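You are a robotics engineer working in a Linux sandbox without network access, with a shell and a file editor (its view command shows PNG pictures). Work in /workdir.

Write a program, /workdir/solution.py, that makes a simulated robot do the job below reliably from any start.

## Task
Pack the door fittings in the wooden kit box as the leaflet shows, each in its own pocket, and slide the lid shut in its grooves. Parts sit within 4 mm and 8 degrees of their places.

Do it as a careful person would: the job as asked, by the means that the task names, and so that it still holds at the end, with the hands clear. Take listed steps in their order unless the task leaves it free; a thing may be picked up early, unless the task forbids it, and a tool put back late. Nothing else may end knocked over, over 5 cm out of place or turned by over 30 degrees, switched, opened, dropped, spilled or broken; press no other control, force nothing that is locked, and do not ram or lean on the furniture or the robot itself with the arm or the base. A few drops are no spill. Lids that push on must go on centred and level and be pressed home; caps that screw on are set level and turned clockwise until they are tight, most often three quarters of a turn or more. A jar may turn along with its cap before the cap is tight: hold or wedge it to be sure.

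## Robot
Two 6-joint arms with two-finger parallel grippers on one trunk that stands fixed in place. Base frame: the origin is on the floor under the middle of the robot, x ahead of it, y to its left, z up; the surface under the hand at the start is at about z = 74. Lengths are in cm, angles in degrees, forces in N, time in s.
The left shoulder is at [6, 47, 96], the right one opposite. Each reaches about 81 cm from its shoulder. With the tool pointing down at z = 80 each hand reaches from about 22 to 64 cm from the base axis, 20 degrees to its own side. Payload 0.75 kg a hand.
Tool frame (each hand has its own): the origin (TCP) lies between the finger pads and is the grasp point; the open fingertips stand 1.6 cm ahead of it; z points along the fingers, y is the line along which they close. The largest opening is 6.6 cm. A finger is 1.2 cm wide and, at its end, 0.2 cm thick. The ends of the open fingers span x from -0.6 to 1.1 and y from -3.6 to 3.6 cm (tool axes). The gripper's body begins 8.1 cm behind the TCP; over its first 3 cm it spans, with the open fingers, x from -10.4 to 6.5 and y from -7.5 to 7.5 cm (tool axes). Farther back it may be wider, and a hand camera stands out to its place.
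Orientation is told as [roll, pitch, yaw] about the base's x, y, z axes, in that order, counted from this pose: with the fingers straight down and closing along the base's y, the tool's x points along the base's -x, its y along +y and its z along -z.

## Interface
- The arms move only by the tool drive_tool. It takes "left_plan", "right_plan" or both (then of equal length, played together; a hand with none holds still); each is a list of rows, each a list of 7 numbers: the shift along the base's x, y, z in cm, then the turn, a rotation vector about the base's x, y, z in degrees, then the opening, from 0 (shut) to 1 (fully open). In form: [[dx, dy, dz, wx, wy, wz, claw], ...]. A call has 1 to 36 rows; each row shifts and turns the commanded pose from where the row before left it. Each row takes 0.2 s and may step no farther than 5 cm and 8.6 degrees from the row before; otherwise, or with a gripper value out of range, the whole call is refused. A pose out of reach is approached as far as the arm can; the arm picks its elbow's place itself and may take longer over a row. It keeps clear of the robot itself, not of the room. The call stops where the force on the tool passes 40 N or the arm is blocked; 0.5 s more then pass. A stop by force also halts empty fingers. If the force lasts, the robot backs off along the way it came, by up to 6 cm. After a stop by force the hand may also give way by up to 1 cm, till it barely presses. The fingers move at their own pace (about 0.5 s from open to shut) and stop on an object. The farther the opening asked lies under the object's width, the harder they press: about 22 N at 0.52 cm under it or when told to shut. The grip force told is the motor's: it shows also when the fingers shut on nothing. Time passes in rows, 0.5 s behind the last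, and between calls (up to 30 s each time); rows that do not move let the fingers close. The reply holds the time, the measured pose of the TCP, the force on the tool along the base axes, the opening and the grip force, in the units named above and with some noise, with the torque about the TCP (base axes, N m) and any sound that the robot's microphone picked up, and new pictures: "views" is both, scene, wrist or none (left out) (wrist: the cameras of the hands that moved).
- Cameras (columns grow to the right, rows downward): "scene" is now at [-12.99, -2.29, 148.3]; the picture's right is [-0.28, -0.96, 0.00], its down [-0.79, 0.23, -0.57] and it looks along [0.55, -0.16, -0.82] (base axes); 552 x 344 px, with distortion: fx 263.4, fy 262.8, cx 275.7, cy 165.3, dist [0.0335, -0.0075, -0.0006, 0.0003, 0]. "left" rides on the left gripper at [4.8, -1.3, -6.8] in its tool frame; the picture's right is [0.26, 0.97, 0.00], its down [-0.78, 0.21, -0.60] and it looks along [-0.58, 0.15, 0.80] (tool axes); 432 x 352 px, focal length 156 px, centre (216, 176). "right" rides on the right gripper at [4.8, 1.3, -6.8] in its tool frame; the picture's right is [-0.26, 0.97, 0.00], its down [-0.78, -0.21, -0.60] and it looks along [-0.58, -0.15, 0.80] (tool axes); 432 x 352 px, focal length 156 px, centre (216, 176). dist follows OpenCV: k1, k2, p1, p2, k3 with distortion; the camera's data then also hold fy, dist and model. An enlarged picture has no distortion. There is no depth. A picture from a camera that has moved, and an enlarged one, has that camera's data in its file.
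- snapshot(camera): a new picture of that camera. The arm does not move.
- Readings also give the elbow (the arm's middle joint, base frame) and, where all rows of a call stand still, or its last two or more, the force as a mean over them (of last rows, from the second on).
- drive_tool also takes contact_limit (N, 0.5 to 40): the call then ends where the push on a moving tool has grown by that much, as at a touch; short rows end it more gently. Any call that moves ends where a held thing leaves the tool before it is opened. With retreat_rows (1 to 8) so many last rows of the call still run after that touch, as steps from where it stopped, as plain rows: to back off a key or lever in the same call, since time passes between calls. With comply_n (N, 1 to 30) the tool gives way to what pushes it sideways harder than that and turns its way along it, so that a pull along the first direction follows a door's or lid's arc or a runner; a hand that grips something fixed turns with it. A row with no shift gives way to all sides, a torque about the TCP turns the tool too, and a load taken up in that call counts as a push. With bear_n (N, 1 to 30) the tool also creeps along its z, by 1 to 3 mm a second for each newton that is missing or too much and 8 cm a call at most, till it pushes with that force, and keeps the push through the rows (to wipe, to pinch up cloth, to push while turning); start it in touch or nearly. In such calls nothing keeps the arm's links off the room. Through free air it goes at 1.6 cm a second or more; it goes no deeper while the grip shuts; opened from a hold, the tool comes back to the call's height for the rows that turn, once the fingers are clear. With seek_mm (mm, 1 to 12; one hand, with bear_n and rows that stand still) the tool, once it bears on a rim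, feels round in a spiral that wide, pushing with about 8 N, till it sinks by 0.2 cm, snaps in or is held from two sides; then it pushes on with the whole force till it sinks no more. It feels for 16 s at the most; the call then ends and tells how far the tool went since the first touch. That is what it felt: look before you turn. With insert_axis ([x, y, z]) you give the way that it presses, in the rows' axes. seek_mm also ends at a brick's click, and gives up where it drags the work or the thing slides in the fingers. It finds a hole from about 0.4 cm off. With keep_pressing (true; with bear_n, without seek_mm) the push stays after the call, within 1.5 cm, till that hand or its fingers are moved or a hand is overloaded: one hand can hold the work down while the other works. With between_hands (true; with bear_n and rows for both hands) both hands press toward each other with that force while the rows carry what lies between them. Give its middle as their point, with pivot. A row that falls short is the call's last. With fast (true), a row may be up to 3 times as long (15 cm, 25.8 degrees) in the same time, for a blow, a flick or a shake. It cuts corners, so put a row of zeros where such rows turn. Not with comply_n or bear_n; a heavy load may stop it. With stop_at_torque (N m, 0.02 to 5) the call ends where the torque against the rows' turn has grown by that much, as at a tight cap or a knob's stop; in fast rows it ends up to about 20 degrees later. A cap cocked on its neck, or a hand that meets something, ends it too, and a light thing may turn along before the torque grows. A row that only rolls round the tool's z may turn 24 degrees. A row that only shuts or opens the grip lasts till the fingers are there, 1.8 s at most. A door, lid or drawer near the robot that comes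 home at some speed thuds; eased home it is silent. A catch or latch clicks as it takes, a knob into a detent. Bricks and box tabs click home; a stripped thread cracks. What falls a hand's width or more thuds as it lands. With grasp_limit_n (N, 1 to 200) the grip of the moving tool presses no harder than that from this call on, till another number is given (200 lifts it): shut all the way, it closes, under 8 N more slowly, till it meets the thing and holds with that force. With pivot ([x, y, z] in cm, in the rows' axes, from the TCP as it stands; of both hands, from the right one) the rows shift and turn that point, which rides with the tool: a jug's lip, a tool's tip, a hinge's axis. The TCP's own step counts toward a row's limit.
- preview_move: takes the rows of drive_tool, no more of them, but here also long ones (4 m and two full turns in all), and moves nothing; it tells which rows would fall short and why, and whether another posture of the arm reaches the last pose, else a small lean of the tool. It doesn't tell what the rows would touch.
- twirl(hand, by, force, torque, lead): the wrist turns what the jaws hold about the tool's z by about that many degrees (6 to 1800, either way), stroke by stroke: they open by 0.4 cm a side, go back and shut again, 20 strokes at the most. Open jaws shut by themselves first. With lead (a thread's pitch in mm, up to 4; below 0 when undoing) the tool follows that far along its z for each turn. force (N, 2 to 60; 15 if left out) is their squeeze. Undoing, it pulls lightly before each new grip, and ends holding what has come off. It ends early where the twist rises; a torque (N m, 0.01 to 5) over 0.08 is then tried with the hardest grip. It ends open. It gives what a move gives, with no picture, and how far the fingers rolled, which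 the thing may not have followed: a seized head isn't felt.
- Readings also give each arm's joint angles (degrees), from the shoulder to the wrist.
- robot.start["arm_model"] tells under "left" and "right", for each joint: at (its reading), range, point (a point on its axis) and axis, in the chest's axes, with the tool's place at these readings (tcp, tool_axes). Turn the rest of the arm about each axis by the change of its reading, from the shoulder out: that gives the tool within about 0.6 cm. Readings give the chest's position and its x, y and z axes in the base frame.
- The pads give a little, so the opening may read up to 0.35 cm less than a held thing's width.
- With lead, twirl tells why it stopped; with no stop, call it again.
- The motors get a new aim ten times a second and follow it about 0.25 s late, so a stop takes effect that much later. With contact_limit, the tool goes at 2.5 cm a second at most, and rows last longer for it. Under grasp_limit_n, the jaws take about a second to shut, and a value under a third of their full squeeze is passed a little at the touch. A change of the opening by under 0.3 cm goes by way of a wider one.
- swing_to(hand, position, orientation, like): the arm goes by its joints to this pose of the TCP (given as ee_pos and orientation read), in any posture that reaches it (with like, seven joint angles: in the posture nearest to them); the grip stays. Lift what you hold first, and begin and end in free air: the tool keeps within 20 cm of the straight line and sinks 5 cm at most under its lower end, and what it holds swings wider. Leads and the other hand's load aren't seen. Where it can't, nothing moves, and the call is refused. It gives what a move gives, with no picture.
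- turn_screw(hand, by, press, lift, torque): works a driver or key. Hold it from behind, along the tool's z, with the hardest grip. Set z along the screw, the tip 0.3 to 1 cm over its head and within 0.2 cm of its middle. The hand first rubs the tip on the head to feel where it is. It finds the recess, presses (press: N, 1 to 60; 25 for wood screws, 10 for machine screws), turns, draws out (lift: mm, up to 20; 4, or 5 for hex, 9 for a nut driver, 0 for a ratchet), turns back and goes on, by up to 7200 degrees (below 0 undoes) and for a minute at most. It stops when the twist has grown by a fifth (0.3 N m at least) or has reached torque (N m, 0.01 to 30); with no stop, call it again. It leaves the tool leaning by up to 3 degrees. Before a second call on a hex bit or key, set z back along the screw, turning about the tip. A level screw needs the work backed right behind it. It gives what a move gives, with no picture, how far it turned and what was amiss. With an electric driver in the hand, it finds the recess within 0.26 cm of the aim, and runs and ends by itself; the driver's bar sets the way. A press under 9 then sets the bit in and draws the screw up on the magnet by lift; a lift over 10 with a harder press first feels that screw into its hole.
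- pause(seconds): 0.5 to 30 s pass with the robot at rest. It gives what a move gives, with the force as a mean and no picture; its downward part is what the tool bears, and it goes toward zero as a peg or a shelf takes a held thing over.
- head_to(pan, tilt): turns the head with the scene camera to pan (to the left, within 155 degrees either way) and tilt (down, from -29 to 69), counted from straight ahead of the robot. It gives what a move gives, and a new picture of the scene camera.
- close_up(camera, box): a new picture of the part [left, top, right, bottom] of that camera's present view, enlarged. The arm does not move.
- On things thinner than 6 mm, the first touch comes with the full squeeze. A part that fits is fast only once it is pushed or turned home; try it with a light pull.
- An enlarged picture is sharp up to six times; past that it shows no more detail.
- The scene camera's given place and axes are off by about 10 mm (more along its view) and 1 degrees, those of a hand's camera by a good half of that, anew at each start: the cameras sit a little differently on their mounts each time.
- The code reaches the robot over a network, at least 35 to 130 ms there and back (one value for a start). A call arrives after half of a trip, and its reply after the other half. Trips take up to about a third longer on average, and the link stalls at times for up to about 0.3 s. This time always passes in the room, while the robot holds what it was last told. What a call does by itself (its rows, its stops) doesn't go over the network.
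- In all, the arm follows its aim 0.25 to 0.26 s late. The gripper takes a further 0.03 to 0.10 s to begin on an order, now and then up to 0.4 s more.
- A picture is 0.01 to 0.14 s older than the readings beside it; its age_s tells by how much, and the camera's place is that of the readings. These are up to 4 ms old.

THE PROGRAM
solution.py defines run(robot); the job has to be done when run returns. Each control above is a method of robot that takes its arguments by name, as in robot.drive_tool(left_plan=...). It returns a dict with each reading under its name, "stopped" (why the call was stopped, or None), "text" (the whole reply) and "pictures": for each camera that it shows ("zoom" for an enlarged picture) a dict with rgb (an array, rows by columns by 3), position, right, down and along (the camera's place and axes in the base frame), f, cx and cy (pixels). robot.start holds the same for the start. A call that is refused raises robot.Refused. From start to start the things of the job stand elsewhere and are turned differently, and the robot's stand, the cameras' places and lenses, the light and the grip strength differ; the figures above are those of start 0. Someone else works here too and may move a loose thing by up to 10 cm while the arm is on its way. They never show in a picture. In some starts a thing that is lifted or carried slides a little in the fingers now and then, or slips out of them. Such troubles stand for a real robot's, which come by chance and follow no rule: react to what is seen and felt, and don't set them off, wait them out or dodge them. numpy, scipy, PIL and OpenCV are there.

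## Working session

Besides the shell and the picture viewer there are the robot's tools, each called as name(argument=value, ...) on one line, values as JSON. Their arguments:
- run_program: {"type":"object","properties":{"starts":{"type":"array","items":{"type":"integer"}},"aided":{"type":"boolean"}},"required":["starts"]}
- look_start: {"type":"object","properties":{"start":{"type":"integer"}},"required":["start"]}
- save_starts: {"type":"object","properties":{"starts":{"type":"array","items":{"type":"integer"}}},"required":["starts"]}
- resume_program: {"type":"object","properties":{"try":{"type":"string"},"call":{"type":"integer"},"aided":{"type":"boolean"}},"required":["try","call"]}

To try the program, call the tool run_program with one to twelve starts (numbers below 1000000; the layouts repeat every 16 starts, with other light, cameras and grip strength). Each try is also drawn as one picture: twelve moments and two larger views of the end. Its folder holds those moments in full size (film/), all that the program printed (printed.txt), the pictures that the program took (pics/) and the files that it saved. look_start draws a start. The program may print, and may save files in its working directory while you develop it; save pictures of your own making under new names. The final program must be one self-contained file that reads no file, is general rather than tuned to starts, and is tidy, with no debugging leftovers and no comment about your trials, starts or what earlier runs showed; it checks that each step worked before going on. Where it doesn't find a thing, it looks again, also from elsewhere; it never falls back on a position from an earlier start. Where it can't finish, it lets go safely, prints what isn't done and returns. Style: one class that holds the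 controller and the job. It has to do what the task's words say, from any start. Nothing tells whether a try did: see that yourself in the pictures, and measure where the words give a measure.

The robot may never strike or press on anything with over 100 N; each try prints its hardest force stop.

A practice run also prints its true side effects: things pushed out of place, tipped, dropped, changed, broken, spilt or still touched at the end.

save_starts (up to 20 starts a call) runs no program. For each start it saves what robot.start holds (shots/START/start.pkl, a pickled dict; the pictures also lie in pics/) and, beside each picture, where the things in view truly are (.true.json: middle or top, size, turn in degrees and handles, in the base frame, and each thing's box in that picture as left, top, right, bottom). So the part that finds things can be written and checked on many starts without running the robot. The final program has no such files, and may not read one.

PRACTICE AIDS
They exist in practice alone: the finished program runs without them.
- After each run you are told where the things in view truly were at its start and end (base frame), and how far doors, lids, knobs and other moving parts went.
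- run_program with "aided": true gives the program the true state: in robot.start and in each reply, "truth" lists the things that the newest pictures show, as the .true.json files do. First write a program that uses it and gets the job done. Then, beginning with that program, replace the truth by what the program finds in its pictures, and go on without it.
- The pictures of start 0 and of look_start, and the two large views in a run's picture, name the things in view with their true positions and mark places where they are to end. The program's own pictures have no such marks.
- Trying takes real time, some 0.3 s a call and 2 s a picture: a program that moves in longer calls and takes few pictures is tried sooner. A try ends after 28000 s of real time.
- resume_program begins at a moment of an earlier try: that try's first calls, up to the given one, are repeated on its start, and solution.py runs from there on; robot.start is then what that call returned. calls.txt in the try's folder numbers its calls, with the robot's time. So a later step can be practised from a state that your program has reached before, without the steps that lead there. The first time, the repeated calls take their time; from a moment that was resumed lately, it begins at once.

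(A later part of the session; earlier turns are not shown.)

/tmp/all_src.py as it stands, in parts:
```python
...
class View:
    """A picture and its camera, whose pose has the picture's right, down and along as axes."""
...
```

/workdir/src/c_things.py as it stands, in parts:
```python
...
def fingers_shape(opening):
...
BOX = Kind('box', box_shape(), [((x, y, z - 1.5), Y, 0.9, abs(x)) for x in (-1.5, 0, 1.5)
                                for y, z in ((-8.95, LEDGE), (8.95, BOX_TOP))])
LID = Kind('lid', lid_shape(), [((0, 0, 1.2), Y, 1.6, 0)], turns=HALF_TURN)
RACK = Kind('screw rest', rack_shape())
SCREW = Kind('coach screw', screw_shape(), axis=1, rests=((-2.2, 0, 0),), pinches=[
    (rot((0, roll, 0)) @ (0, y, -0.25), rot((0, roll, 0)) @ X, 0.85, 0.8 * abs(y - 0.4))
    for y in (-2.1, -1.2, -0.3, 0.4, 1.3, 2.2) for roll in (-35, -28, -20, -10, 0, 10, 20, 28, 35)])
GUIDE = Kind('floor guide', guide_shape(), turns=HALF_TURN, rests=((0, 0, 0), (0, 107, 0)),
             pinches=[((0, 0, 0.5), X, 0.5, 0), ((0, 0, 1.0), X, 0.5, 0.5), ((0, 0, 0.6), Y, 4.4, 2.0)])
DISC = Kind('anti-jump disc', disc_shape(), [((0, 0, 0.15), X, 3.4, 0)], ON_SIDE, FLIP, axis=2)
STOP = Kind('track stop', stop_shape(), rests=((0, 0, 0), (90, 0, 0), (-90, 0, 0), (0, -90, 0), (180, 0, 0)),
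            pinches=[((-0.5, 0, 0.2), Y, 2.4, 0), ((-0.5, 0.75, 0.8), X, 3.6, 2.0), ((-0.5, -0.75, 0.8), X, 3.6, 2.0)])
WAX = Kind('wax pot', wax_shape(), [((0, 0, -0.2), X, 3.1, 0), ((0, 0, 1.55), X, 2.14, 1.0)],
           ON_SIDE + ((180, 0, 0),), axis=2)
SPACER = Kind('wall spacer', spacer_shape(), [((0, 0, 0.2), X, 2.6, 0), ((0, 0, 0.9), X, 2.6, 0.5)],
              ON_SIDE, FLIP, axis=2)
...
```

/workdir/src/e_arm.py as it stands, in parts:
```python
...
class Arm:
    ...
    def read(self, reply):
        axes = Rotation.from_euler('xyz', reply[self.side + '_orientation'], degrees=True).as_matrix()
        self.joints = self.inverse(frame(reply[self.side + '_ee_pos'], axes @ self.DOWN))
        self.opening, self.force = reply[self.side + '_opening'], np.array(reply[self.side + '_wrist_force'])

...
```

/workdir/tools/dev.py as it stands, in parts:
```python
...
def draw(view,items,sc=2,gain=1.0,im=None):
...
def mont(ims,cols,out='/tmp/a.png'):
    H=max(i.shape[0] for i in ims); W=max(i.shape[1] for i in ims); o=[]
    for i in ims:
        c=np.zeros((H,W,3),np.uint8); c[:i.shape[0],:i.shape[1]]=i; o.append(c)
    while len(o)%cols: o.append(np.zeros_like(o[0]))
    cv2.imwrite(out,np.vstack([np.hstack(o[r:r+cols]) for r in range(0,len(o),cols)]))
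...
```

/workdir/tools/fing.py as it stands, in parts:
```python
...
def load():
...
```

```bash
cd /workdir; grep -v '    fit' runs/014_start0/out.txt | cut -c1-200 | grep -E 'hover|land|push|seek|inspect|grip ' | head -70; echo; grep -v '    fit' runs/014_start6/out.txt | cut -c1-200 | grep -E 'hover|land|push|seek|inspect' | head -50
```

```text
[30 97]   lid_spot [ 27.5 -74.5] -81 inland 3.5 room 0.2
[34 122]   grip lid at [35.83 -5.07 74.  ] right cost 0.3 tilt 0 final True op 3.3->1.56 held-plan [ 0.04  0.   -0.01  0.   -0.3   0.  ]
[42 146]   grip box at [58.82 -4.45 74.  ] right cost 1.9 tilt 19 final True op 2.6->0.88 held-plan [ 0.15  0.   -0.17  0.    0.22  0.  ]
[56 178]   grip coach screw at [57.5  32.1  74.59] left cost 5.3 tilt 20 final True op 1.9->0.8 held-plan [ 0.22  0.    0.25 -0.    0.34  0.  ]
[60 185]   hover [ 0.12 -0.15  1.41 -0.53 -0.78 -0.34]
[61 188]   land [ 0.03 -0.17  0.27  0.15  0.13  0.16] [-6.4 11.3  4. ] depth 0.73
[62 189]   push [ 0.   -0.03 -0.02  0.05  0.03  0.14] [  9.7 -18.8  -5.7]
[65 192]   inspect coach screw seated True TRUE [ 0.   -0.06 -0.07] yaw 0 tilt 0
[69 204]   grip coach screw at [42.86 16.79 74.59] left cost 0.4 tilt 2 final True op 2.5->0.8 held-plan [-0.03  0.   -0.09  0.   -0.24  0.  ]
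[73 214]   hover [-0.13  0.14  1.35 -0.14  3.56  0.7 ]
[74 217]   land [-0.    0.03  0.12 -0.04 -0.13  0.28] [ 2.2 -3.7  4.4] depth 0.73
[77 220]   inspect coach screw seated False TRUE [ 0.    0.04 -0.07] yaw -1 tilt 0
[97 262]   grip coach screw at [31.75  3.32 76.18] left cost 0.7 tilt 1 final True op 2.1->0.8 held-plan [-0.14  0.   -0.2   0.   -0.53  0.  ]
[101 268]   hover [-0.14  0.03  1.55 -0.38 -0.76 -0.28]
[102 270]   land [-0.03  0.01  0.38 -0.01 -0.24  0.06] [-6.5  9.   7.6] depth 0.73
[103 272]   push [ 0.02 -0.05  0.37 -0.21 -0.35  0.08] [-6.3  8.8  9.7]
[104 273]   push [ 0.04 -0.08  0.37 -0.31 -0.35  0.09] [-3.3  5.7  9.4]
[105 275]   push [ 0.03 -0.09  0.16 -0.31 -0.35  0.18] [-4.9  7.6  6.6]
[108 277]   inspect coach screw seated True TRUE [ 0.   -0.06 -0.07] yaw 0 tilt 30
[112 287]   grip coach screw at [60.36 13.44 74.59] left cost 4.1 tilt 22 final True op 2.1->0.8 held-plan [0.2  0.   0.03 0.   0.32 0.  ]
[116 298]   hover [ 0.01 -0.08  1.63 -0.5  -0.15 -0.5 ]
[117 300]   land [ 0.23 -0.29  0.75 -0.42 -0.36 -0.05] [-1.7  1.9  6.4] depth 0.73
[118 313]   seek [-0.09 -0.08 -0.06 -1.11 -0.75  0.51] t: 312.6 left_ee_pos: [32.25, 0.31, 77.26] left_orientation: [2.2, -22.2, -177.9] left_wrist_force: [-3.1, 7.0, 0.6] left_mean force: [1.79, 0.98
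[121 316]   inspect coach screw seated True TRUE [ 0.   -0.06 -0.07] yaw 0 tilt 0
[127 334]   grip coach screw at [54.49 25.07 75.21] left cost 5.9 tilt 3 final True op 1.6->0.8 held-plan [-0.07  0.    0.13  0.    0.13  0.  ]
[132 347]   hover [ 0.08  0.06  1.41  0.07 -0.4  -0.2 ]
[133 350]   land [-0.13 -0.1   0.16 -0.16  0.31  0.17] [ 2.1 -4.5  3.9] depth 0.73
[136 352]   inspect coach screw seated True TRUE [ 0.1  -0.06 -0.07] yaw 0 tilt 60
[141 373]   grip floor guide at [ 70.02 -43.32  75.7 ] right cost 9.0 tilt 19 final True op 3.0->0.52 held-plan [-0.26  0.   -0.07  0.   -0.44  0.  ]
[145 381]   hover [-0.15 -0.03  1.81 -0.36  0.86  0.07]
[146 384]   land [ 0.02  0.15  1.06  0.03 -0.49 -0.17] [-2.5 -0.6 14. ] depth 1.29
[147 390]   seek [ 0.13  0.04  0.36  0.57 -0.94  0.23] t: 389.5 left_ee_pos: [20.03, 47.54, 106.13] left_orientation: [-1.6, -0.2, 6.1] left_wrist_force: [-0.5, -0.6, 0.4] left_mean force: [3.04, 0.26
[148 391]   push [ 0.13  0.08  0.32  0.31 -0.42  0.03] [ -7.7 -10.8  18.7]
[149 392]   push [ 0.11  0.08  0.3   0.31 -0.42  0.03] [-4.6 -6.3 17.1]
[152 395]   inspect floor guide seated False TRUE [-0.    0.12  0.5 ] yaw 0 tilt 21
[156 403]   grip floor guide at [ 30.17 -17.02  77.03] right cost 1.4 tilt 8 final True op 1.8->0.54 held-plan [-0.05  0.    0.02  0.    0.05  0.  ]
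[160 409]   hover [ 0.09 -0.23  1.83 -0.01  3.32 -0.62]
[161 412]   land [-0.05  0.05  0.7  -0.11 -0.1   0.04] [1.4 2.  4.4] depth 1.29
[162 414]   push [-0.18  0.12  0.27 -0.01  0.1  -0.06] [-2.9 -0.9 14.9]
[163 416]   push [-0.19  0.12  0.25 -0.01  0.1  -0.06] [-3.6 -1.2 13.3]
[164 417]   push [-0.19  0.12  0.24 -0.11  0.2  -0.06] [-4.3 -1.4 13.4]
[167 420]   inspect floor guide seated True TRUE [-0.    0.22  0.5 ] yaw 2 tilt 22
[171 429]   grip anti-jump disc at [ 56.07 -25.09  74.91] right cost 0.1 tilt 0 final True op 5.1->3.22 held-plan [-0.06  0.   -0.08  0.   -0.07  0.  ]
[192 471]   grip anti-jump disc at [ 58.14 -34.82  74.91] right cost 0.4 tilt 0 final True op 5.1->3.28 held-plan [ 0.03  0.   -0.02  0.    0.1   0.  ]
[197 484]   hover [ 0.   -0.03  1.49 -0.11 -0.23 -0.07]
[198 487]   land [-0.   -0.08  0.12  0.19 -0.15 -0.08] [ 0.1 -0.6  8.3] depth 0.75
[201 490]   inspect anti-jump disc seated True TRUE [ 0.1  -0.   -0.15] yaw -23 tilt 0
[205 499]   grip anti-jump disc at [ 46.74 -26.91  74.91] right cost 0.4 tilt 0 final True op 5.1->3.3 held-plan [-0.02  0.   -0.15  0.   -0.02  0.  ]
[227 543]   grip anti-jump disc at [ 46.66 -26.93  74.91] right cost 0.6 tilt 0 final True op 5.1->3.3 held-plan [ 0.09  0.   -0.1   0.    0.08  0.  ]
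[232 558]   hover [-0.05 -0.05  1.4  -0.22 -0.39 -0.08]
[233 561]   land [ 0.14  0.09  0.17 -0.11  0.1  -0.08] [-4.1 -5.7  4.9] depth 0.75
[236 563]   inspect anti-jump disc seated True TRUE [-0.1   0.1  -0.15] yaw 32 tilt 0
[240 573]   grip track stop at [ 39.95 -32.54  75.8 ] right cost 0.5 tilt 0 final True op 4.1->2.38 held-plan [-0.01  0.   -0.07  0.    0.01  0.  ]
[244 580]   hover [-0.12  0.04  1.91  0.8   0.51 -0.37]
[245 583]   land [ 0.16  0.09  1.07 -0.03 -0.48 -0.19] [-2.1 -2.9  6.9] depth 1.29
[246 600]   seek [ 0.32 -0.01  0.95  0.57 -0.69 -0.5 ] t: 600.1 left_ee_pos: [20.26, 47.4, 106.18] left_orientation: [-1.8, -0.3, 6.0] left_wrist_force: [-1.1, -0.5, 0.4] left_mean force: [-0.28, 0.08
[247 602]   push [ 0.32  0.01  0.9   0.88 -0.49  0.2 ] [ -8.8 -10.2  19.8]
[248 604]   push [ 0.31  0.03  0.89  0.68 -0.39  0.5 ] [-8.1 -8.1 19.1]
[263 636]   grip track stop at [35.99 -8.74 76.07] right cost 0.3 tilt 3 final True op 4.1->2.4 held-plan [0.11 0.   0.1  0.   0.08 0.  ]
[267 642]   hover [-0.06 -0.12  1.93 -0.15 -0.38  0.09]
[268 645]   land [-0.05  0.02  0.85  0.17  0.21 -0.32] [-1.4 -1.9  6.7] depth 1.29
[269 647]   push [ 0.06  0.11  0.67  0.46 -0.1  -0.23] [-2.  -2.4 12.4]
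[270 648]   push [ 0.06  0.02  0.51  0.35 -0.2  -0.03] [-0.1 -1.5 11.8]
[271 650]   push [ 0.09  0.06  0.49  0.35 -0.2  -0.03] [-11.7 -17.2   9.7]
[274 652]   inspect track stop seated False TRUE [0.2  0.05 0.3 ] yaw 0 tilt 24
[278 661]   grip track stop at [36.21 -8.77 76.47] right cost 1.0 tilt 12 final True op 4.1->2.38 held-plan [ 0.12  0.   -0.03  0.    0.14  0.  ]
[282 668]   hover [-0.12 -0.04  2.08  0.2  -0.35 -0.38]
[283 671]   land [0.14 0.04 1.19 0.22 0.03 0.22] [-0.5  2.1  9.9] depth 1.29
[284 678]   seek [-0.15 -0.11 -0.1   0.71 -0.09 -0.08] t: 678.0 left_ee_pos: [20.37, 47.32, 106.2] left_orientation: [-1.8, -0.3, 6.0] left_wrist_force: [-0.4, -0.2, -1.0] left_mean force: [-0.42, 0.1
[287 681]   inspect track stop seated False TRUE [-0.1  -0.05 -0.2 ] yaw -1 tilt 0

[30 98]   lid_spot [ 26.5 -72. ] -96 inland 5.0 room -1.0
[67 212]   hover [ 0.06 -0.14  1.43 -0.58 -0.65 -0.32]
[68 215]   land [ 0.06 -0.08  0.09  0.05  0.23 -0.03] [-7.2 11.6  3.9] depth 0.73
[71 218]   inspect coach screw seated True TRUE [-0.14  0.03 -0.07] yaw 0 tilt 23
[79 239]   hover [-0.02  0.13  1.24  0.   -0.02  0.11]
[80 242]   land [-0.09  0.06  0.04 -0.1  -0.12  0.01] [-3.3  6.2  3.2] depth 0.73
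[83 244]   inspect coach screw seated True TRUE [-0.04 -0.12 -0.07] yaw 0 tilt 0
[93 270]   hover [-0.05  0.07  1.3  -0.12  3.02 -0.78]
[94 273]   land [ 0.08 -0.04  0.2  -0.04 -0.18 -0.11] [ 1.2 -1.9  6. ] depth 0.73
[97 276]   inspect coach screw seated True TRUE [ 0.06  0.03 -0.07] yaw 0 tilt 0
[117 326]   hover [ -0.28  -0.31   1.34  -0.56 -11.21   4.23]
[118 330]   land [ 0.06 -0.06  0.13  0.06  0.07 -0.14] [-5.2  7.7  6.3] depth 0.73
[121 333]   inspect coach screw seated True TRUE [ 0.06  0.08 -0.07] yaw 0 tilt 6
[130 361]   hover [-0.05 -0.1   1.93 -0.3   0.27  0.5 ]
[131 364]   land [-0.01 -0.01  0.69 -0.09 -0.17 -0.29] [2.  0.6 4.1] depth 1.29
[132 365]   push [ 0.04  0.09  0.04  0.34 -0.33 -0.24] [ 1.6  4.2 10.5]
[135 368]   inspect floor guide seated True TRUE [-0.11  0.11 -0.2 ] yaw -180 tilt 0
[144 396]   hover [-0.15  0.06  1.27 -2.35  8.    0.18]
[145 400]   land [ 0.02  0.02  0.24  0.1  -0.49 -0.04] [ 0.1 -1.1  4. ] depth 0.75
[146 401]   push [ 0.08  0.08  0.06  0.35 -0.31  0.04] [-3.2 -7.5  4. ]
[149 404]   inspect anti-jump disc seated True TRUE [-0.11  0.02 -0.15] yaw -126 tilt 0
[157 422]   hover [-0.   -0.16  1.31 -0.01  0.29  0.12]
[158 424]   land [-0.02  0.02  0.15 -0.1  -0.38 -0.44] [0.6 0.2 5.2] depth 0.75
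[161 427]   inspect anti-jump disc seated True TRUE [-0.01  0.01 -0.15] yaw 45 tilt 0
[169 448]   hover [-0.18 -0.16  1.99 -2.66 -2.15  0.68]
[170 452]   land [ 0.08  0.01  1.06 -0.01 -0.23 -0.13] [-1.4 -3.4  6.9] depth 1.29
[171 469]   seek [ 0.06 -0.    0.92  0.82 -0.62 -0.44] t: 468.6 left_ee_pos: [19.17, 48.18, 106.02] left_orientation: [0.2, 1.2, 4.1] left_wrist_force: [0.4, -0.9, 0.4] left_mean force: [0.29, 0.1, 0.
[172 470]   push [ 0.16  0.13  0.94  0.29 -0.33 -0.11] [-13.4 -21.5  24.1]
[173 472]   push [ 0.19  0.15  0.94  0.44 -0.31  0.49] [-0.7 -4.5 27.8]
[176 475] TROUBLE the track stop is not in its pocket in ['persist', 'pack', 'g', 'inspect']
[224 613]   hover [-0.07 -0.17  1.98 -1.43  0.69 -0.05]
[225 616]   land [ 0.03  0.04  0.94  0.18 -0.25  0.11] [-2.9 -4.8  5.9] depth 1.29
[226 618]   push [ 0.15  0.26  0.96  0.67 -0.55  0.21] [-12.2 -19.7  11.2]
[227 620]   push [ 0.18  0.31  0.96  0.89 -0.75 -0.02] [-3.4 -4.6 12.9]
[228 622]   push [ 0.18  0.31  0.96  0.89 -0.85  0.01] [-5.7 -8.5 12.3]
[231 624]   inspect track stop seated False TRUE [-1.41  0.32  1.2 ] yaw -180 tilt 0
[259 704]   hover [ 0.   -0.02  2.25  0.33  0.05  0.29]
[260 707]   land [ 0.05  0.09  1.11  0.28 -0.03 -0.14] [-1.9 -3.7  7.3] depth 1.29
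[261 716]   seek [ 0.09 -0.39  0.37 -0.01  0.21 -0.17] t: 716.1 left_ee_pos: [19.15, 48.16, 106.03] left_orientation: [0.2, 1.2, 4.2] left_wrist_force: [0.4, -0.1, 0.2] left_mean force: [-0.03, 0.01, 
[262 718]   push [ 0.17 -0.22  0.26  0.09  0.01 -0.17] [-11.  -18.9  10.4]
[263 719]   push [ 0.18 -0.2   0.25  0.2   0.01 -0.26] [ -9.1 -16.4  12.9]
[266 722]   inspect track stop seated False TRUE [0.3  0.05 0.2 ] yaw 0 tilt 22
[274 738]   hover [-0.19 -0.02  1.86 -0.24  2.02 -0.32]
[275 742]   land [-0.   -0.15  0.66 -0.05 -0.   -0.09] [-1.6 -1.9  1.9] depth 1.29
[276 743]   push [ 0.08 -0.03  0.07  0.05  0.01  0.04] [-4.7 -8.2  3.1]
[279 746]   inspect track stop seated False TRUE [-0.    0.05 -0.2 ] yaw 0 tilt 0
[293 792]   hover [-0.05 -0.11  1.96 -0.36  0.19  0.59]
[294 794]   land [-0.01  0.11  0.87  0.53 -0.3  -0.25] [3.1 3.4 7.4] depth 1.29
[295 796]   push [ 0.11  0.36  0.84  1.   -0.7   0.09] [-13.  -16.9  10.4]
[296 798]   push [ 0.1   0.38  0.83  1.   -0.6   0.11] [-6.7 -6.   9.6]
```

```bash
cd /workdir; cat tools/dev.py; cat src/i_survey.py
```

```text
import sys, glob, json, pickle, os, time
sys.path.insert(0,'/workdir')
open('/tmp/all_src.py','w').write(_s:=''.join(open(_f).read() for _f in sorted(glob.glob('/workdir/src/[a-z]_*.py'))))
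exec(compile(_s,'/tmp/all_src.py','exec'),globals())
np.set_printoptions(suppress=True,precision=2,linewidth=170)
def loadpic(f):
    c=json.load(open(f[:-4]+'.json')); c['rgb']=cv2.imread(f)[:,:,::-1]; return c
def draw(view,items,sc=2,gain=1.0,im=None):
    if im is None:
        im=cv2.resize((255*(view.rgb[:,:,::-1]/255)**(1/gain)).astype(np.uint8),None,fx=sc,fy=sc,interpolation=cv2.INTER_CUBIC)
    for shape,pose,others in items:
        o=Outline(view,shape,pose,others,3000)
        if len(o.points)==0: continue
        px=view.project(carry(pose,o.points)); off,st=o.search(px,2)
        for p,a,b in zip(px,off,st):
            cv2.circle(im,(int((p[0]*sc-.5)*16),int((p[1]*sc-.5)*16)),10,(0,255,0) if abs(a)<1.2 and b>.2 else (0,0,255),-1,cv2.LINE_AA,4)
    return im
def mont(ims,cols,out='/tmp/a.png'):
    H=max(i.shape[0] for i in ims); W=max(i.shape[1] for i in ims); o=[]
    for i in ims:
        c=np.zeros((H,W,3),np.uint8); c[:i.shape[0],:i.shape[1]]=i; o.append(c)
    while len(o)%cols: o.append(np.zeros_like(o[0]))
    cv2.imwrite(out,np.vstack([np.hstack(o[r:r+cols]) for r in range(0,len(o),cols)]))
R0=np.diag([-1.,1,-1])
def tcp(r,h): return frame(r[h+'_ee_pos'],Rotation.from_euler('xyz',r[h+'_orientation'],degrees=True).as_matrix()@R0)

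    def overview(self):
        """A sharp view of the work table, pieced together from enlarged pictures of the scene camera."""
        for arm in self.arms:
            self.park(arm)
        wide = View(self.robot.head_to(pan=-14, tilt=50)['pictures']['scene'])
        pixels = np.clip(wide.project(block(22, 80, -54, 50, TABLE_Z, TABLE_Z + 4)), 0, wide.size)
        (left, top), (right, bottom) = pixels.min(0), pixels.max(0)
        focal, size = 3 * wide.focal[0], 3 * wide.size
        grid = (np.moveaxis(np.indices(size[::-1])[::-1], 0, -1) + 0.5 - size / 2) / focal
        points = carry(wide.pose, np.dstack([grid, np.ones(size[::-1])]))
        soft = wide.sample(wide.project(points), wide.rgb)
        rgb = soft.copy()
        columns, rows = np.linspace(left, right, 3), np.linspace(top, bottom, 3)
        for x0, x1 in zip(columns, columns[1:]):
            for y0, y1 in zip(rows, rows[1:]):
                box = np.clip([x0 - 3, y0 - 3, x1 + 3, y1 + 3], 0, np.tile(wide.size, 2))
                reply = self.robot.close_up(camera='scene', box=[int(edge) for edge in box])
                tile = View(reply['pictures']['zoom'], wide.pose)
                pixels = grid * tile.focal + tile.centre
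                shown = tile.inside(pixels, 2)
                sharp = tile.sample(pixels, tile.rgb)
                rgb[shown] = (sharp * blurred(soft, shown, 30) / (blurred(sharp, shown, 30) + 0.1))[shown]
        return View({'rgb': rgb, 'f': focal, 'cx': size[0] / 2, 'cy': size[1] / 2}, wide.pose @ self.scene_error)

    def align(self, view, things):
        """Learns how the scene camera truly sits, from things whose poses the hand cameras have measured."""
        fits = [Fit([view.around(thing.corners, 60)], thing.kind.shape, seen,
                    spread_about(view.pose, seen, (1, 1, 1.5, 1, 1, 1))) for thing, seen in things]
        floor = np.diag(np.repeat([0.05, 0.1], 3) ** 2)
        weights = [np.linalg.inv(np.linalg.cholesky(4 * np.linalg.inv(fit.information + np.eye(6)) + floor))
                   for fit in fits]

        def misses(error):
            change = view.pose @ inv(nudged(view.pose, error))
            return np.concatenate([error / 1.5] + [weight @ gap(change @ thing.pose, fit.pose)
                                                   for (thing, _), fit, weight in zip(things, fits, weights)])

        error = least_squares(misses, np.zeros(6), loss='soft_l1').x
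        self.scene_error = inv(view.pose) @ nudged(view.pose, error)

    def lacking(self, kind):
        wanted = sum(other is kind for other, _ in SEATS) if kind.small else 1
        return wanted - sum(thing.kind is kind for thing in self.things)

    def take_stock(self, top, kinds, any_way_up=False):
        """Checks the known things of some kinds against a view, and looks for those that are lacking."""
        for thing in sorted(self.things, key=lambda thing: (thing.kind.small, thing.seat is None)):
            if thing.kind in kinds and thing.seat is None and not top.hides(thing) and not top.confirms(thing):
                self.things.remove(thing)
            elif thing.kind.small <= kinds[0].small:
                top.explain(thing.kind.shape, thing.pose, thing.kind is RACK or any_way_up and thing.kind is BOX)
        for kind in kinds:
            self.things += top.find(kind, self.lacking(kind), any_way_up)
        if not self.lacking(BOX):
            self.move_box(self.box.pose)

    def move_box(self, pose):
        """Takes note of where the box stands. The parts in it go along with it."""
        self.box.pose = flat(*pose[:2, 3], TABLE_Z, yaw_of(pose))
        for thing in self.things:
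            if thing.seat is not None:
                thing.pose = self.box.pose @ thing.seat

    def chart(self):
        """Maps what stands in the hands' way besides the known things."""
        for thing in self.things:
            self.whole.explain(thing.kind.shape, thing.pose)
        self.table, self.clutter = self.whole.with_values(self.whole.table), self.whole.with_values(self.whole.heights())
        spots = self.clutter.spots()
        for arm in self.arms:
            x, y, z = arm.shoulder
            self.clutter.values[(spots[..., 0] < x + 11) & (np.abs(spots[..., 1]) < abs(y) + 14.5)] = z - 12.5

    def survey(self, parts=True, any_way_up=False):
        """Takes stock of the whole table with the scene camera. Returns the view."""
        view = self.overview()
        self.whole = TopView(view, (8, -125), (90, 58), 0.25)
        self.take_stock(self.whole, LARGE)
        if parts:
            top = TopView(view, (18, -68), (84, 52), 0.15, self.whole.with_values(self.whole.table))
            self.take_stock(top, SMALL, any_way_up)
        self.chart()
        for kind in (BOX, LID):
            self.search(kind)
        return view

    def search(self, kind, places=None):
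        """Looks down from the hands' cameras, at one place after another, till nothing of a kind is lacking."""
        everywhere = [(50, 38), (40, -6), (58, 20), (58, -30), (36, -42), (33, 22), (58, -4), (58, -50)]
        for place in places or sorted(everywhere, key=lambda place: (place[1] > 10) != (kind in (SCREW, SPACER))):
            if not self.lacking(kind):
                break
            arm = self.left if place[1] > 0 else self.right
            self.park(self.other(arm))
            middle = np.array(place[:2])
            way = unit(middle - arm.shoulder[:2])
            tool = frame((*(middle - 3 * way), 90 if kind.small else 104), tool_axes(heading(way)))
            self.travel(arm, arm.raised(tool, 0), opening=6.6, look=True)
            half, cell = (18, 0.15) if kind.small else (40, 0.25)
            top = TopView(self.look(arm), middle - (half, half + 10), middle + half, cell, self.table)
            top.explain(fingers_shape(arm.opening), arm.pose, margin=60)
            self.take_stock(top, (kind,), True)
            self.chart()
```

```bash
cd /workdir; grep -E '^\[(23[6-9]|24[0-9]|25[0-2]) ' runs/014_start0/out.txt | cut -c1-170; grep -E '^\[(16[1-9]|17[0-7]) ' runs/014_start6/out.txt | cut -c1-170; python3 -c "
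import json
for t in json.load(open('shots/0/pics/000_scene.true.json')) if isinstance(json.load(open('shots/0/pics/000_scene.true.json')),list) else json.load(open('shots/0/pics/000_scene.true.json'))['things']: print({k:v for k,v in t.items() if k!='box'})" | cut -c1-220 | awk '!s[substr($0,1,18)]++'
```

```text
[236 563]     fit 236_300_disc 0.91 79 [ 0.11  0.04 -0.01 -0.32 -1.2   0.  ]
[236 563]   inspect anti-jump disc seated True TRUE [-0.1   0.1  -0.15] yaw 32 tilt 0
[236 563] CK 236 pack 7
[238 568]     fit 238_301_stop 0.53 133 [ 0.07  0.12 -0.15 -0.74  0.27 -0.36]
[238 568]     fit 238_302_stop 0.49 116 [ 0.05  0.21 -0.3  -0.26  0.49 -0.42]
[238 568]     fit 238_303_stop 0.99 78 [-0.12  0.04 -0.12  0.04 -0.04  3.94]
[239 572]   settle miss(tool) [ 0.01 -0.04 -0.05] [-0.01 -0.   -0.45]
[240 573]   grip track stop at [ 39.95 -32.54  75.8 ] right cost 0.5 tilt 0 final True op 4.1->2.38 held-plan [-0.01  0.   -0.07  0.    0.01  0.  ]
[241 576]     fit 241_304_box 0.87 466 [-0.03  0.13  0.07 -0.13 -0.2   0.07]
[242 576]     fit 242_305_stop 0.53 133 [-0.02 -0.03  0.11 -0.51  0.49 -1.16]
[242 576]     fit 242_306_stop 0.50 126 [-0.01 -0.06  0.16 -1.39  0.63 -0.8 ]
[243 580]     fit 243_307_box 0.83 308 [ 0.01 -0.09  0.02  0.   -0.07 -0.05]
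[244 580]     fit 244_308_stop 0.52 129 [-0.02  0.02 -0.04  0.66  0.44 -0.43]
[244 580]     fit 244_309_stop 0.52 129 [-0.02  0.02 -0.04  0.63  0.54 -0.43]
[244 580] CK 244 insert right
[244 580]   hover [-0.12  0.04  1.91  0.8   0.51 -0.37]
[245 583]   land [ 0.16  0.09  1.07 -0.03 -0.48 -0.19] [-2.1 -2.9  6.9] depth 1.29
[246 600]   seek [ 0.32 -0.01  0.95  0.57 -0.69 -0.5 ] t: 600.1 left_ee_pos: [20.26, 47.4, 106.18] left_orientation: [-1.8, -0.3, 6.0] left_wrist_force: [-1.1, -0.5, 0.4]
[247 602]   push [ 0.32  0.01  0.9   0.88 -0.49  0.2 ] [ -8.8 -10.2  19.8]
[248 604]   push [ 0.31  0.03  0.89  0.68 -0.39  0.5 ] [-8.1 -8.1 19.1]
[250 606]   STOP stopped in row 3 (right hand): the held thing left the tool; the commanded pose is now the measured one
[250 606] TROUBLE stopped in row 3 (right hand): the held thing left the tool; the commanded pose is now the measured one in ['persist', 'pack', 'let_go', 'follow']
[161 427]     fit 161_243_disc 1.00 74 [-0.04 -0.07 -0.04  0.09  0.33 -0.  ]
[161 427]   inspect anti-jump disc seated True TRUE [-0.01  0.01 -0.15] yaw 45 tilt 0
[161 427] CK 161 pack 7
[163 433]     fit 163_244_stop 0.44 114 [-0.01 -0.11 -0.21 -0.19 -0.06  1.15]
[163 433]     fit 163_245_stop 0.66 154 [ 0.09 -0.02 -0.37 -0.73 -1.48  1.08]
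[164 437]   settle miss(tool) [ 0.02 -0.01  0.05] [-0.07 -0.   -0.05]
[165 438]   grip track stop at [ 53.66 -37.81  75.8 ] right cost 0.8 tilt 1 final True op 4.1->2.38 held-plan [0.03 0.   0.04 0.   0.16 0.  ]
[166 444]     fit 166_246_box 0.90 494 [-0.01 -0.07  0.1   0.04  0.13 -0.11]
[167 444]     fit 167_247_stop 0.42 105 [-0.08 -0.16 -0.09 -0.53 -0.63  0.92]
[167 444]     fit 167_248_stop 0.45 110 [ 0.04 -0.03  0.07  1.22 -2.47 -0.31]
[168 448]     fit 168_249_box 0.84 358 [0.01 0.03 0.03 0.04 0.34 0.03]
[169 448]     fit 169_250_stop 0.49 116 [ 0.   -0.01 -0.02  1.52 -1.23  0.54]
[169 448]     fit 169_251_stop 0.52 119 [ 0.   -0.14 -0.06 -2.69 -2.17  0.7 ]
[169 448] CK 169 insert right
[169 448]   hover [-0.18 -0.16  1.99 -2.66 -2.15  0.68]
[170 452]   land [ 0.08  0.01  1.06 -0.01 -0.23 -0.13] [-1.4 -3.4  6.9] depth 1.29
[171 469]   seek [ 0.06 -0.    0.92  0.82 -0.62 -0.44] t: 468.6 left_ee_pos: [19.17, 48.18, 106.02] left_orientation: [0.2, 1.2, 4.1] left_wrist_force: [0.4, -0.9, 0.4] l
[172 470]   push [ 0.16  0.13  0.94  0.29 -0.33 -0.11] [-13.4 -21.5  24.1]
[173 472]   push [ 0.19  0.15  0.94  0.44 -0.31  0.49] [-0.7 -4.5 27.8]
[175 475]     fit 175_252_box 0.93 416 [ 0.01 -0.04  0.08  0.07  0.25 -0.01]
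[176 475]     fit 176_253_stop 0.33 61 [ 0.05  0.15  0.13  1.72 -2.12 -1.71]
[176 475] TROUBLE the track stop is not in its pocket in ['persist', 'pack', 'g', 'inspect']
{'name': 'wooden kit box', 'centre': [59.1, -4.6, 77.4], 'size': [30.0, 18.8, 6.9], 'yaw': -87.0, 'tilt': 0, 'foot_top_z': [74.0, 80.9]}
{'name': 'sliding lid', 'centre': [36.0, -5.3, 75.2], 'size': [28.9, 17.8, 2.4], 'yaw': -91.0, 'tilt': 0, 'foot_top_z': [74.0, 76.4]}
{'name': 'wall spacer', 'centre': [29.4, 29.0, 75.9], 'size': [2.6, 2.6, 3.8], 'yaw': -141.0, 'tilt': 0, 'foot_top_z': [74.0, 77.8]}
{'name': 'coach screw', 'centre': [54.6, 25.0, 75.2], 'size': [1.7, 7.6, 1.4], 'yaw': 173.0, 'tilt': 60, 'foot_top_z': [73.9, 76.4]}
{'name': 'track stop', 'centre': [40.0, -32.8, 75.8], 'size': [4.6, 2.4, 3.6], 'yaw': -47.0, 'tilt': 0, 'foot_top_z': [74.0, 77.6]}
{'name': 'anti-jump disc', 'centre': [56.2, -25.3, 74.9], 'size': [3.4, 3.4, 1.8], 'yaw': 16.0, 'tilt': 0, 'foot_top_z': [74.0, 75.8]}
{'name': 'floor guide', 'centre': [70.1, -43.5, 75.7], 'size': [2.4, 4.4, 3.4], 'yaw': -75.0, 'tilt': 0, 'foot_top_z': [74.0, 77.4]}
{'name': 'wax pot', 'centre': [66.6, -24.4, 76.3], 'size': [3.1, 3.1, 4.6], 'yaw': 95.0, 'tilt': 0, 'foot_top_z': [74.0, 78.6]}
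```

```bash
cd /workdir; cat > tools/fitv.py <<'E'
# usage: fitv.py cols scale run:tag ...   draws fits
exec(open('/workdir/tools/dev.py').read())
KINDS=[BOX,LID,RACK,SCREW,GUIDE,DISC,STOP,WAX,SPACER]
def shp(n): return KINDS[n].shape if isinstance(n,int) else fingers_shape(n)
def loadfit(spec):
    r,t=spec.split(':'); f=sorted(glob.glob(f'/workdir/runs/{r}/dbg/{t}*.pkl'))[0]
    views,n,guess,spread,others,pose=pickle.load(open(f,'rb'))
    return [View(p,T) for p,T in views],shp(n),guess,spread,[(shp(a),b) for a,b in others],pose
if __name__=='__main__':
    ims=[]
    for spec in sys.argv[3:]:
        raw=spec.endswith('!'); spec=spec.rstrip('!')
        V,sh,guess,spread,others,pose=loadfit(spec)
        ims.append(draw(V[-1],[] if raw else [(sh,pose,others)],float(sys.argv[2]),gain=float(os.environ.get('G',1.8))))
    mont(ims,int(sys.argv[1]))
E
python3 tools/fitv.py 3 1.3 014_start0:238_301! 014_start0:238_301 014_start0:244_308 014_start6:163_245! 014_start6:163_245 014_start6:169_250
```

```text
(no output)
```

View /tmp/a.png

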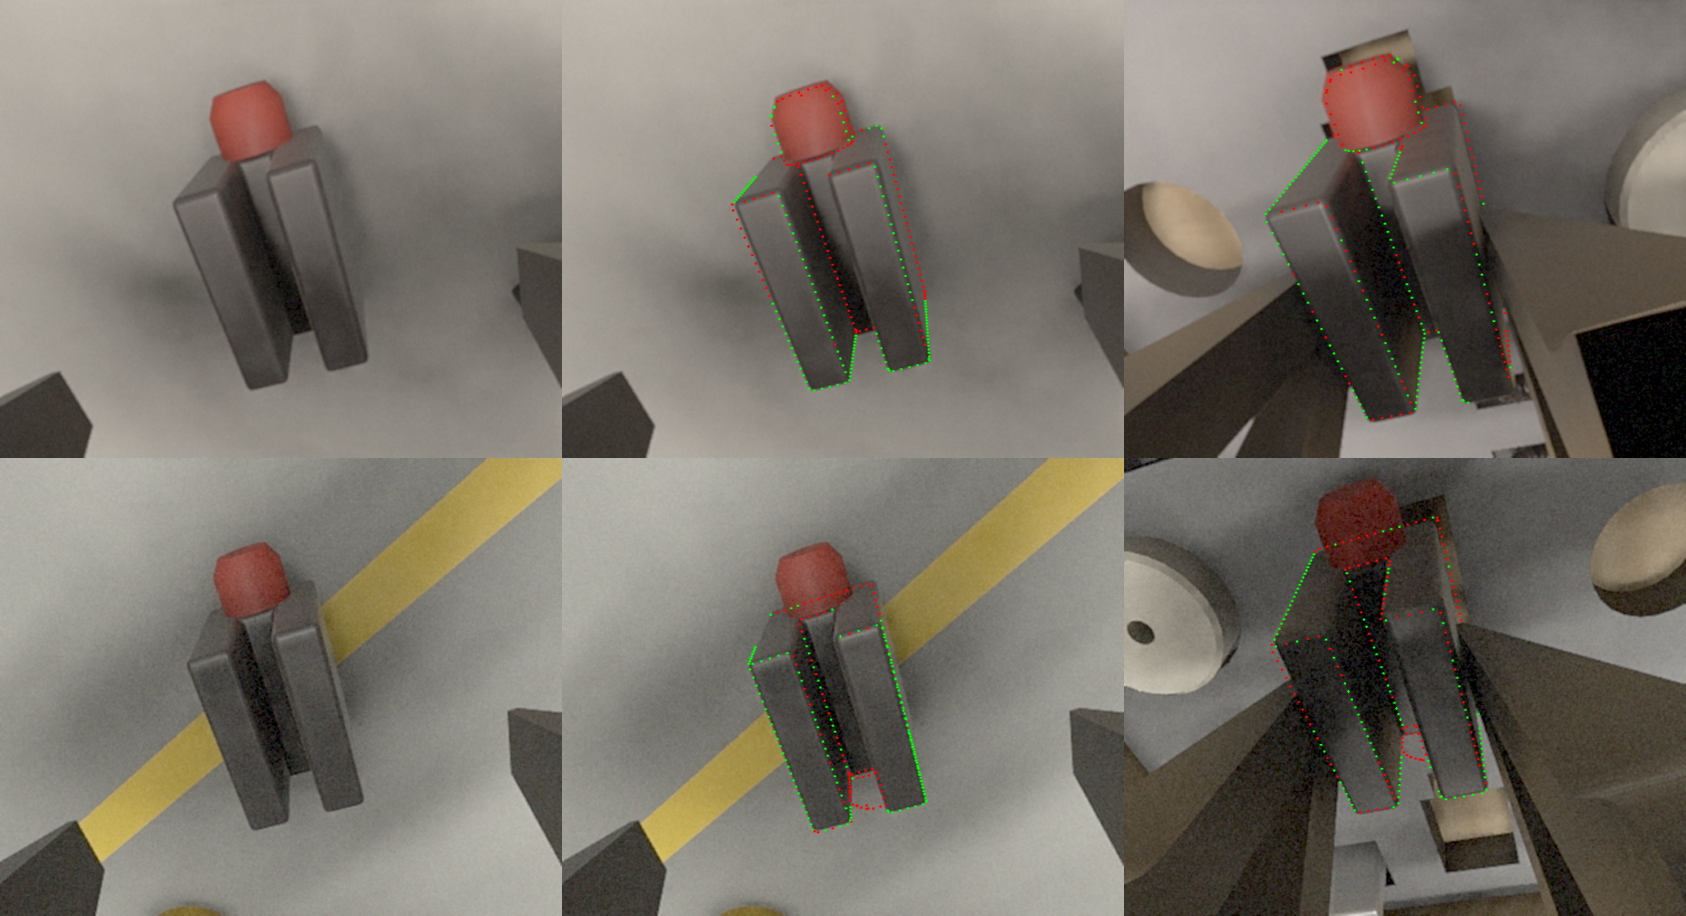

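```bash
cd /workdir; cat tools/ba2.py; ls runs/014_start*/dbg | grep -c stop; grep -h 'fit.*_stop' runs/014_start0/out.txt | awk '{print $4,$5,$6}' | tr '\n' ';' | cut -c1-1500; echo;  grep -h 'fit.*_stop' runs/014_start6/out.txt | awk '{print $4,$5,$6}' | tr '\n' ';' | cut -c1-2500
```

```text
from scipy.spatial import cKDTree
def bundle2(make,P,obs,groups,reaches,fixed=(),prior=0.3,verbose=True):
    """obs: (view,key,group,others); make(P,key)->Shape; groups[g]=[pose,spread,guess]"""
    names=[k for k in P if k not in fixed]; n=len(names); G=list(groups); P0=dict(P)
    for reach in reaches:
        N=n+6*len(G); H=np.zeros((N,N)); g=np.zeros(N); H[:n,:n]=np.eye(n)/prior**2; g[:n]=[(P0[k]-P[k])/prior**2 for k in names]; cache={}; allm=[]
        for i,k in enumerate(G):
            pr=np.diag(1/np.array(groups[k][1],float)**2); s=slice(n+6*i,n+6*i+6); H[s,s]=pr; g[s]=pr@gap(groups[k][2],groups[k][0])
        for v,key,grp,oth in obs:
            if key not in cache:
                sh=make(P,key); D=[]
                for k in names:
                    Q=dict(P); Q[k]+=1e-3; q=make(Q,key).points
                    d=(q[cKDTree(q).query(sh.points)[1]]-sh.points)/1e-3; d[norm(d)>8]=0; D.append(d)
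                cache[key]=sh,np.stack(D,-1)
            sh,D=cache[key]; T=groups[grp][0]; ol=Outline(v,sh,T,oth,3000)
            if len(ol.points)<5: continue
            px,mo=ol.motion(T); off,st=ol.search(px,reach)
            A=np.einsum('ni,nij->nj',ol.across,mo); J=np.zeros((len(A),N)); J[:,:n]=np.einsum('nj,njk->nk',A[:,:3]@T[:3,:3],D[ol.index]); i=G.index(grp); J[:,n+6*i:n+6*i+6]=A
            w=np.clip((st-.12)/.3,0,1)/(1+(off/(.45*reach))**2)**2; allm.append(np.where(st>.2,off,9))
            H+=(J.T*w)@J; g+=(J.T*w)@off
        x=np.linalg.solve(H,g)
        for k,dx in zip(names,x): P[k]+=dx
        for i,k in enumerate(G): groups[k][0]=nudged(groups[k][0],x[n+6*i:n+6*i+6])
        m=np.concatenate(allm)
    if verbose:
        print('n',len(m),'share',(np.abs(m)<1.2).mean().round(2),'med',np.median(np.abs(m[m<9])).round(2),'last step',np.abs(x[:n]).max().round(3))
        sd=np.sqrt(np.diag(np.linalg.inv(H)))
        print({k:(round(float(P[k]),3) if s<.02 else f'{P[k]:.2f}+-{s:.2f}') for k,s in zip(names,sd)})
    return P
224
238_301_stop 0.53 133;238_302_stop 0.49 116;238_303_stop 0.99 78;242_305_stop 0.53 133;242_306_stop 0.50 126;244_308_stop 0.52 129;244_309_stop 0.52 129;261_322_stop 0.69 121;261_323_stop 0.69 118;265_326_stop 0.45 99;265_327_stop 0.40 92;267_329_stop 0.43 99;267_330_stop 0.42 97;274_332_stop 0.50 103;276_333_stop 0.61 126;276_334_stop 0.42 51;280_337_stop 0.53 123;280_338_stop 0.52 121;282_340_stop 0.53 118;282_341_stop 0.55 123;287_343_stop 0.73 146;289_344_stop 0.69 121;289_345_stop 0.43 56;294_348_stop 0.46 105;294_349_stop 0.46 106;296_351_stop 0.51 115;296_352_stop 0.50 114;301_354_stop 0.45 92;303_355_stop 0.56 118;303_356_stop 0.34 58;307_359_stop 0.56 129;307_360_stop 0.55 126;309_362_stop 0.54 125;309_363_stop 0.52 121;316_365_stop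 0.57 118;318_366_stop 0.67 119;318_367_stop 0.36 58;322_370_stop 0.54 128;322_371_stop 0.56 131;324_373_stop 0.52 119;324_374_stop 0.56 125;331_376_stop 0.44 91;342_399_stop 0.42 88;342_400_stop 0.29 54;354_420_stop 0.49 99;354_421_stop 0.34 77;358_424_stop 0.24 49;358_425_stop 0.38 68;360_427_stop 0.25 51;360_428_stop 0.46 83;367_430_stop 0.61 126;369_431_stop 0.61 122;369_432_stop 0.29 47;373_435_stop 0.38 83;373_436_stop 0.42 91;375_438_stop 0.45 98;375_439_stop 0.43 91;382_441_stop 0.59 113;384_442_stop 0.60 116;384_443_stop 0.52 117;388_446_stop 0.35 78;388_447_stop 0.37 84;390_449_stop 0.41 91;390_450_stop 0.40 89;397_452_stop 0.57 119;399_453_stop 0.66 132;399_454_stop 0.43 61;403_457_stop 0.42 97;403_458_stop 0.36 84;405_460_stop 

163_244_stop 0.44 114;163_245_stop 0.66 154;167_247_stop 0.42 105;167_248_stop 0.45 110;169_250_stop 0.49 116;169_251_stop 0.52 119;176_253_stop 0.33 61;190_287_stop 0.22 25;190_288_stop 0.23 27;204_321_stop 0.20 26;204_322_stop 0.25 29;218_357_stop 0.31 64;218_358_stop 0.46 94;222_361_stop 0.35 77;222_362_stop 0.52 114;224_364_stop 0.57 125;224_365_stop 0.57 125;231_367_stop 0.53 123;233_368_stop 0.57 137;233_369_stop 0.74 167;235_371_stop 0.54 138;235_372_stop 0.59 129;237_374_stop 0.46 130;237_375_stop 0.59 149;239_377_stop 0.54 141;239_378_stop 0.64 137;253_403_stop 0.45 121;253_404_stop 0.58 145;257_407_stop 0.50 115;257_408_stop 0.55 125;259_410_stop 0.52 119;259_411_stop 0.45 99;266_413_stop 0.60 127;268_414_stop 0.60 124;268_415_stop 0.36 50;272_418_stop 0.53 121;272_419_stop 0.55 130;274_421_stop 0.54 146;274_422_stop 0.60 145;279_424_stop 0.75 136;283_425_stop 0.55 105;283_426_stop 0.87 137;287_428_stop 0.66 132;287_429_stop 0.67 135;291_432_stop 0.60 127;293_434_stop 0.60 124;293_435_stop 0.60 126;300_437_stop 0.56 105;302_438_stop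 0.48 99;302_439_stop 0.43 82;306_442_stop 0.50 116;306_443_stop 0.50 118;308_445_stop 0.67 179;313_447_stop 0.74 151;315_448_stop 0.68 108;315_449_stop 0.57 92;319_452_stop 0.53 109;319_453_stop 0.54 112;321_455_stop 0.54 115;321_456_stop 0.61 127;328_458_stop 0.55 100;330_459_stop 0.54 113;330_460_stop 0.40 68;334_463_stop 0.41 95;334_464_stop 0.52 124;336_466_stop 0.64 150;343_468_stop 0.73 154;345_469_stop 0.67 141;345_470_stop 0.42 83;349_473_stop 0.58 138;349_474_stop 0.59 142;351_476_stop 0.54 128;351_477_stop 0.59 136;356_479_stop 0.76 130;360_480_stop 0.49 95;360_481_stop 0.87 137;364_483_stop 0.65 130;364_484_stop 0.66 133;369_487_stop 0.64 134;371_489_stop 0.59 126;371_490_stop 0.59 126;378_492_stop 0.56 112;393_516_stop 0.47 95;393_517_stop 0.36 79;397_520_stop 0.57 134;397_521_stop 0.57 138;399_523_stop 0.67 159;404_525_stop 0.82 143;408_526_stop 0.87 142;408_527_stop 0.61 103;412_529_stop 0.76 140;412_530_stop 0.83 142;414_532_stop 0.50 86;414_533_stop 0.69 142;416_535_stop 0.57 109;416_536_stop 0.75 138;430_560_stop 0.55 96;430_561_stop 0.64 129;435_564_stop 0.58 122;435_565_stop 0.58 123;437_567_stop 0.50 107;437_568_stop 0.56 119;442_570_stop 0.80 135;446_571_stop 0.62 114;446_572_stop 0.86 134;450_574_stop 0.62 125;450_575_stop 0.66 129;455_578_stop 0.57 119;455_579_stop 0.53 110;457_581_stop 0.55 118;457_582_stop 0.54 117;462_584_stop 0.84 138;466_585_stop 0.59 108;466_586_stop 0.85 133;470_588_stop 
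```

```bash
cd /workdir; python3 tools/fitv.py 4 1.0 014_start0:261_322! 014_start0:276_333! 014_start0:287_343! 014_start0:289_344! 014_start0:399_453! 014_start6:233_369! 014_start6:283_426! 014_start6:308_445! 014_start6:313_447! 014_start6:356_479! 014_start6:404_525! 014_start6:442_570!
```

```text
(no output)
```

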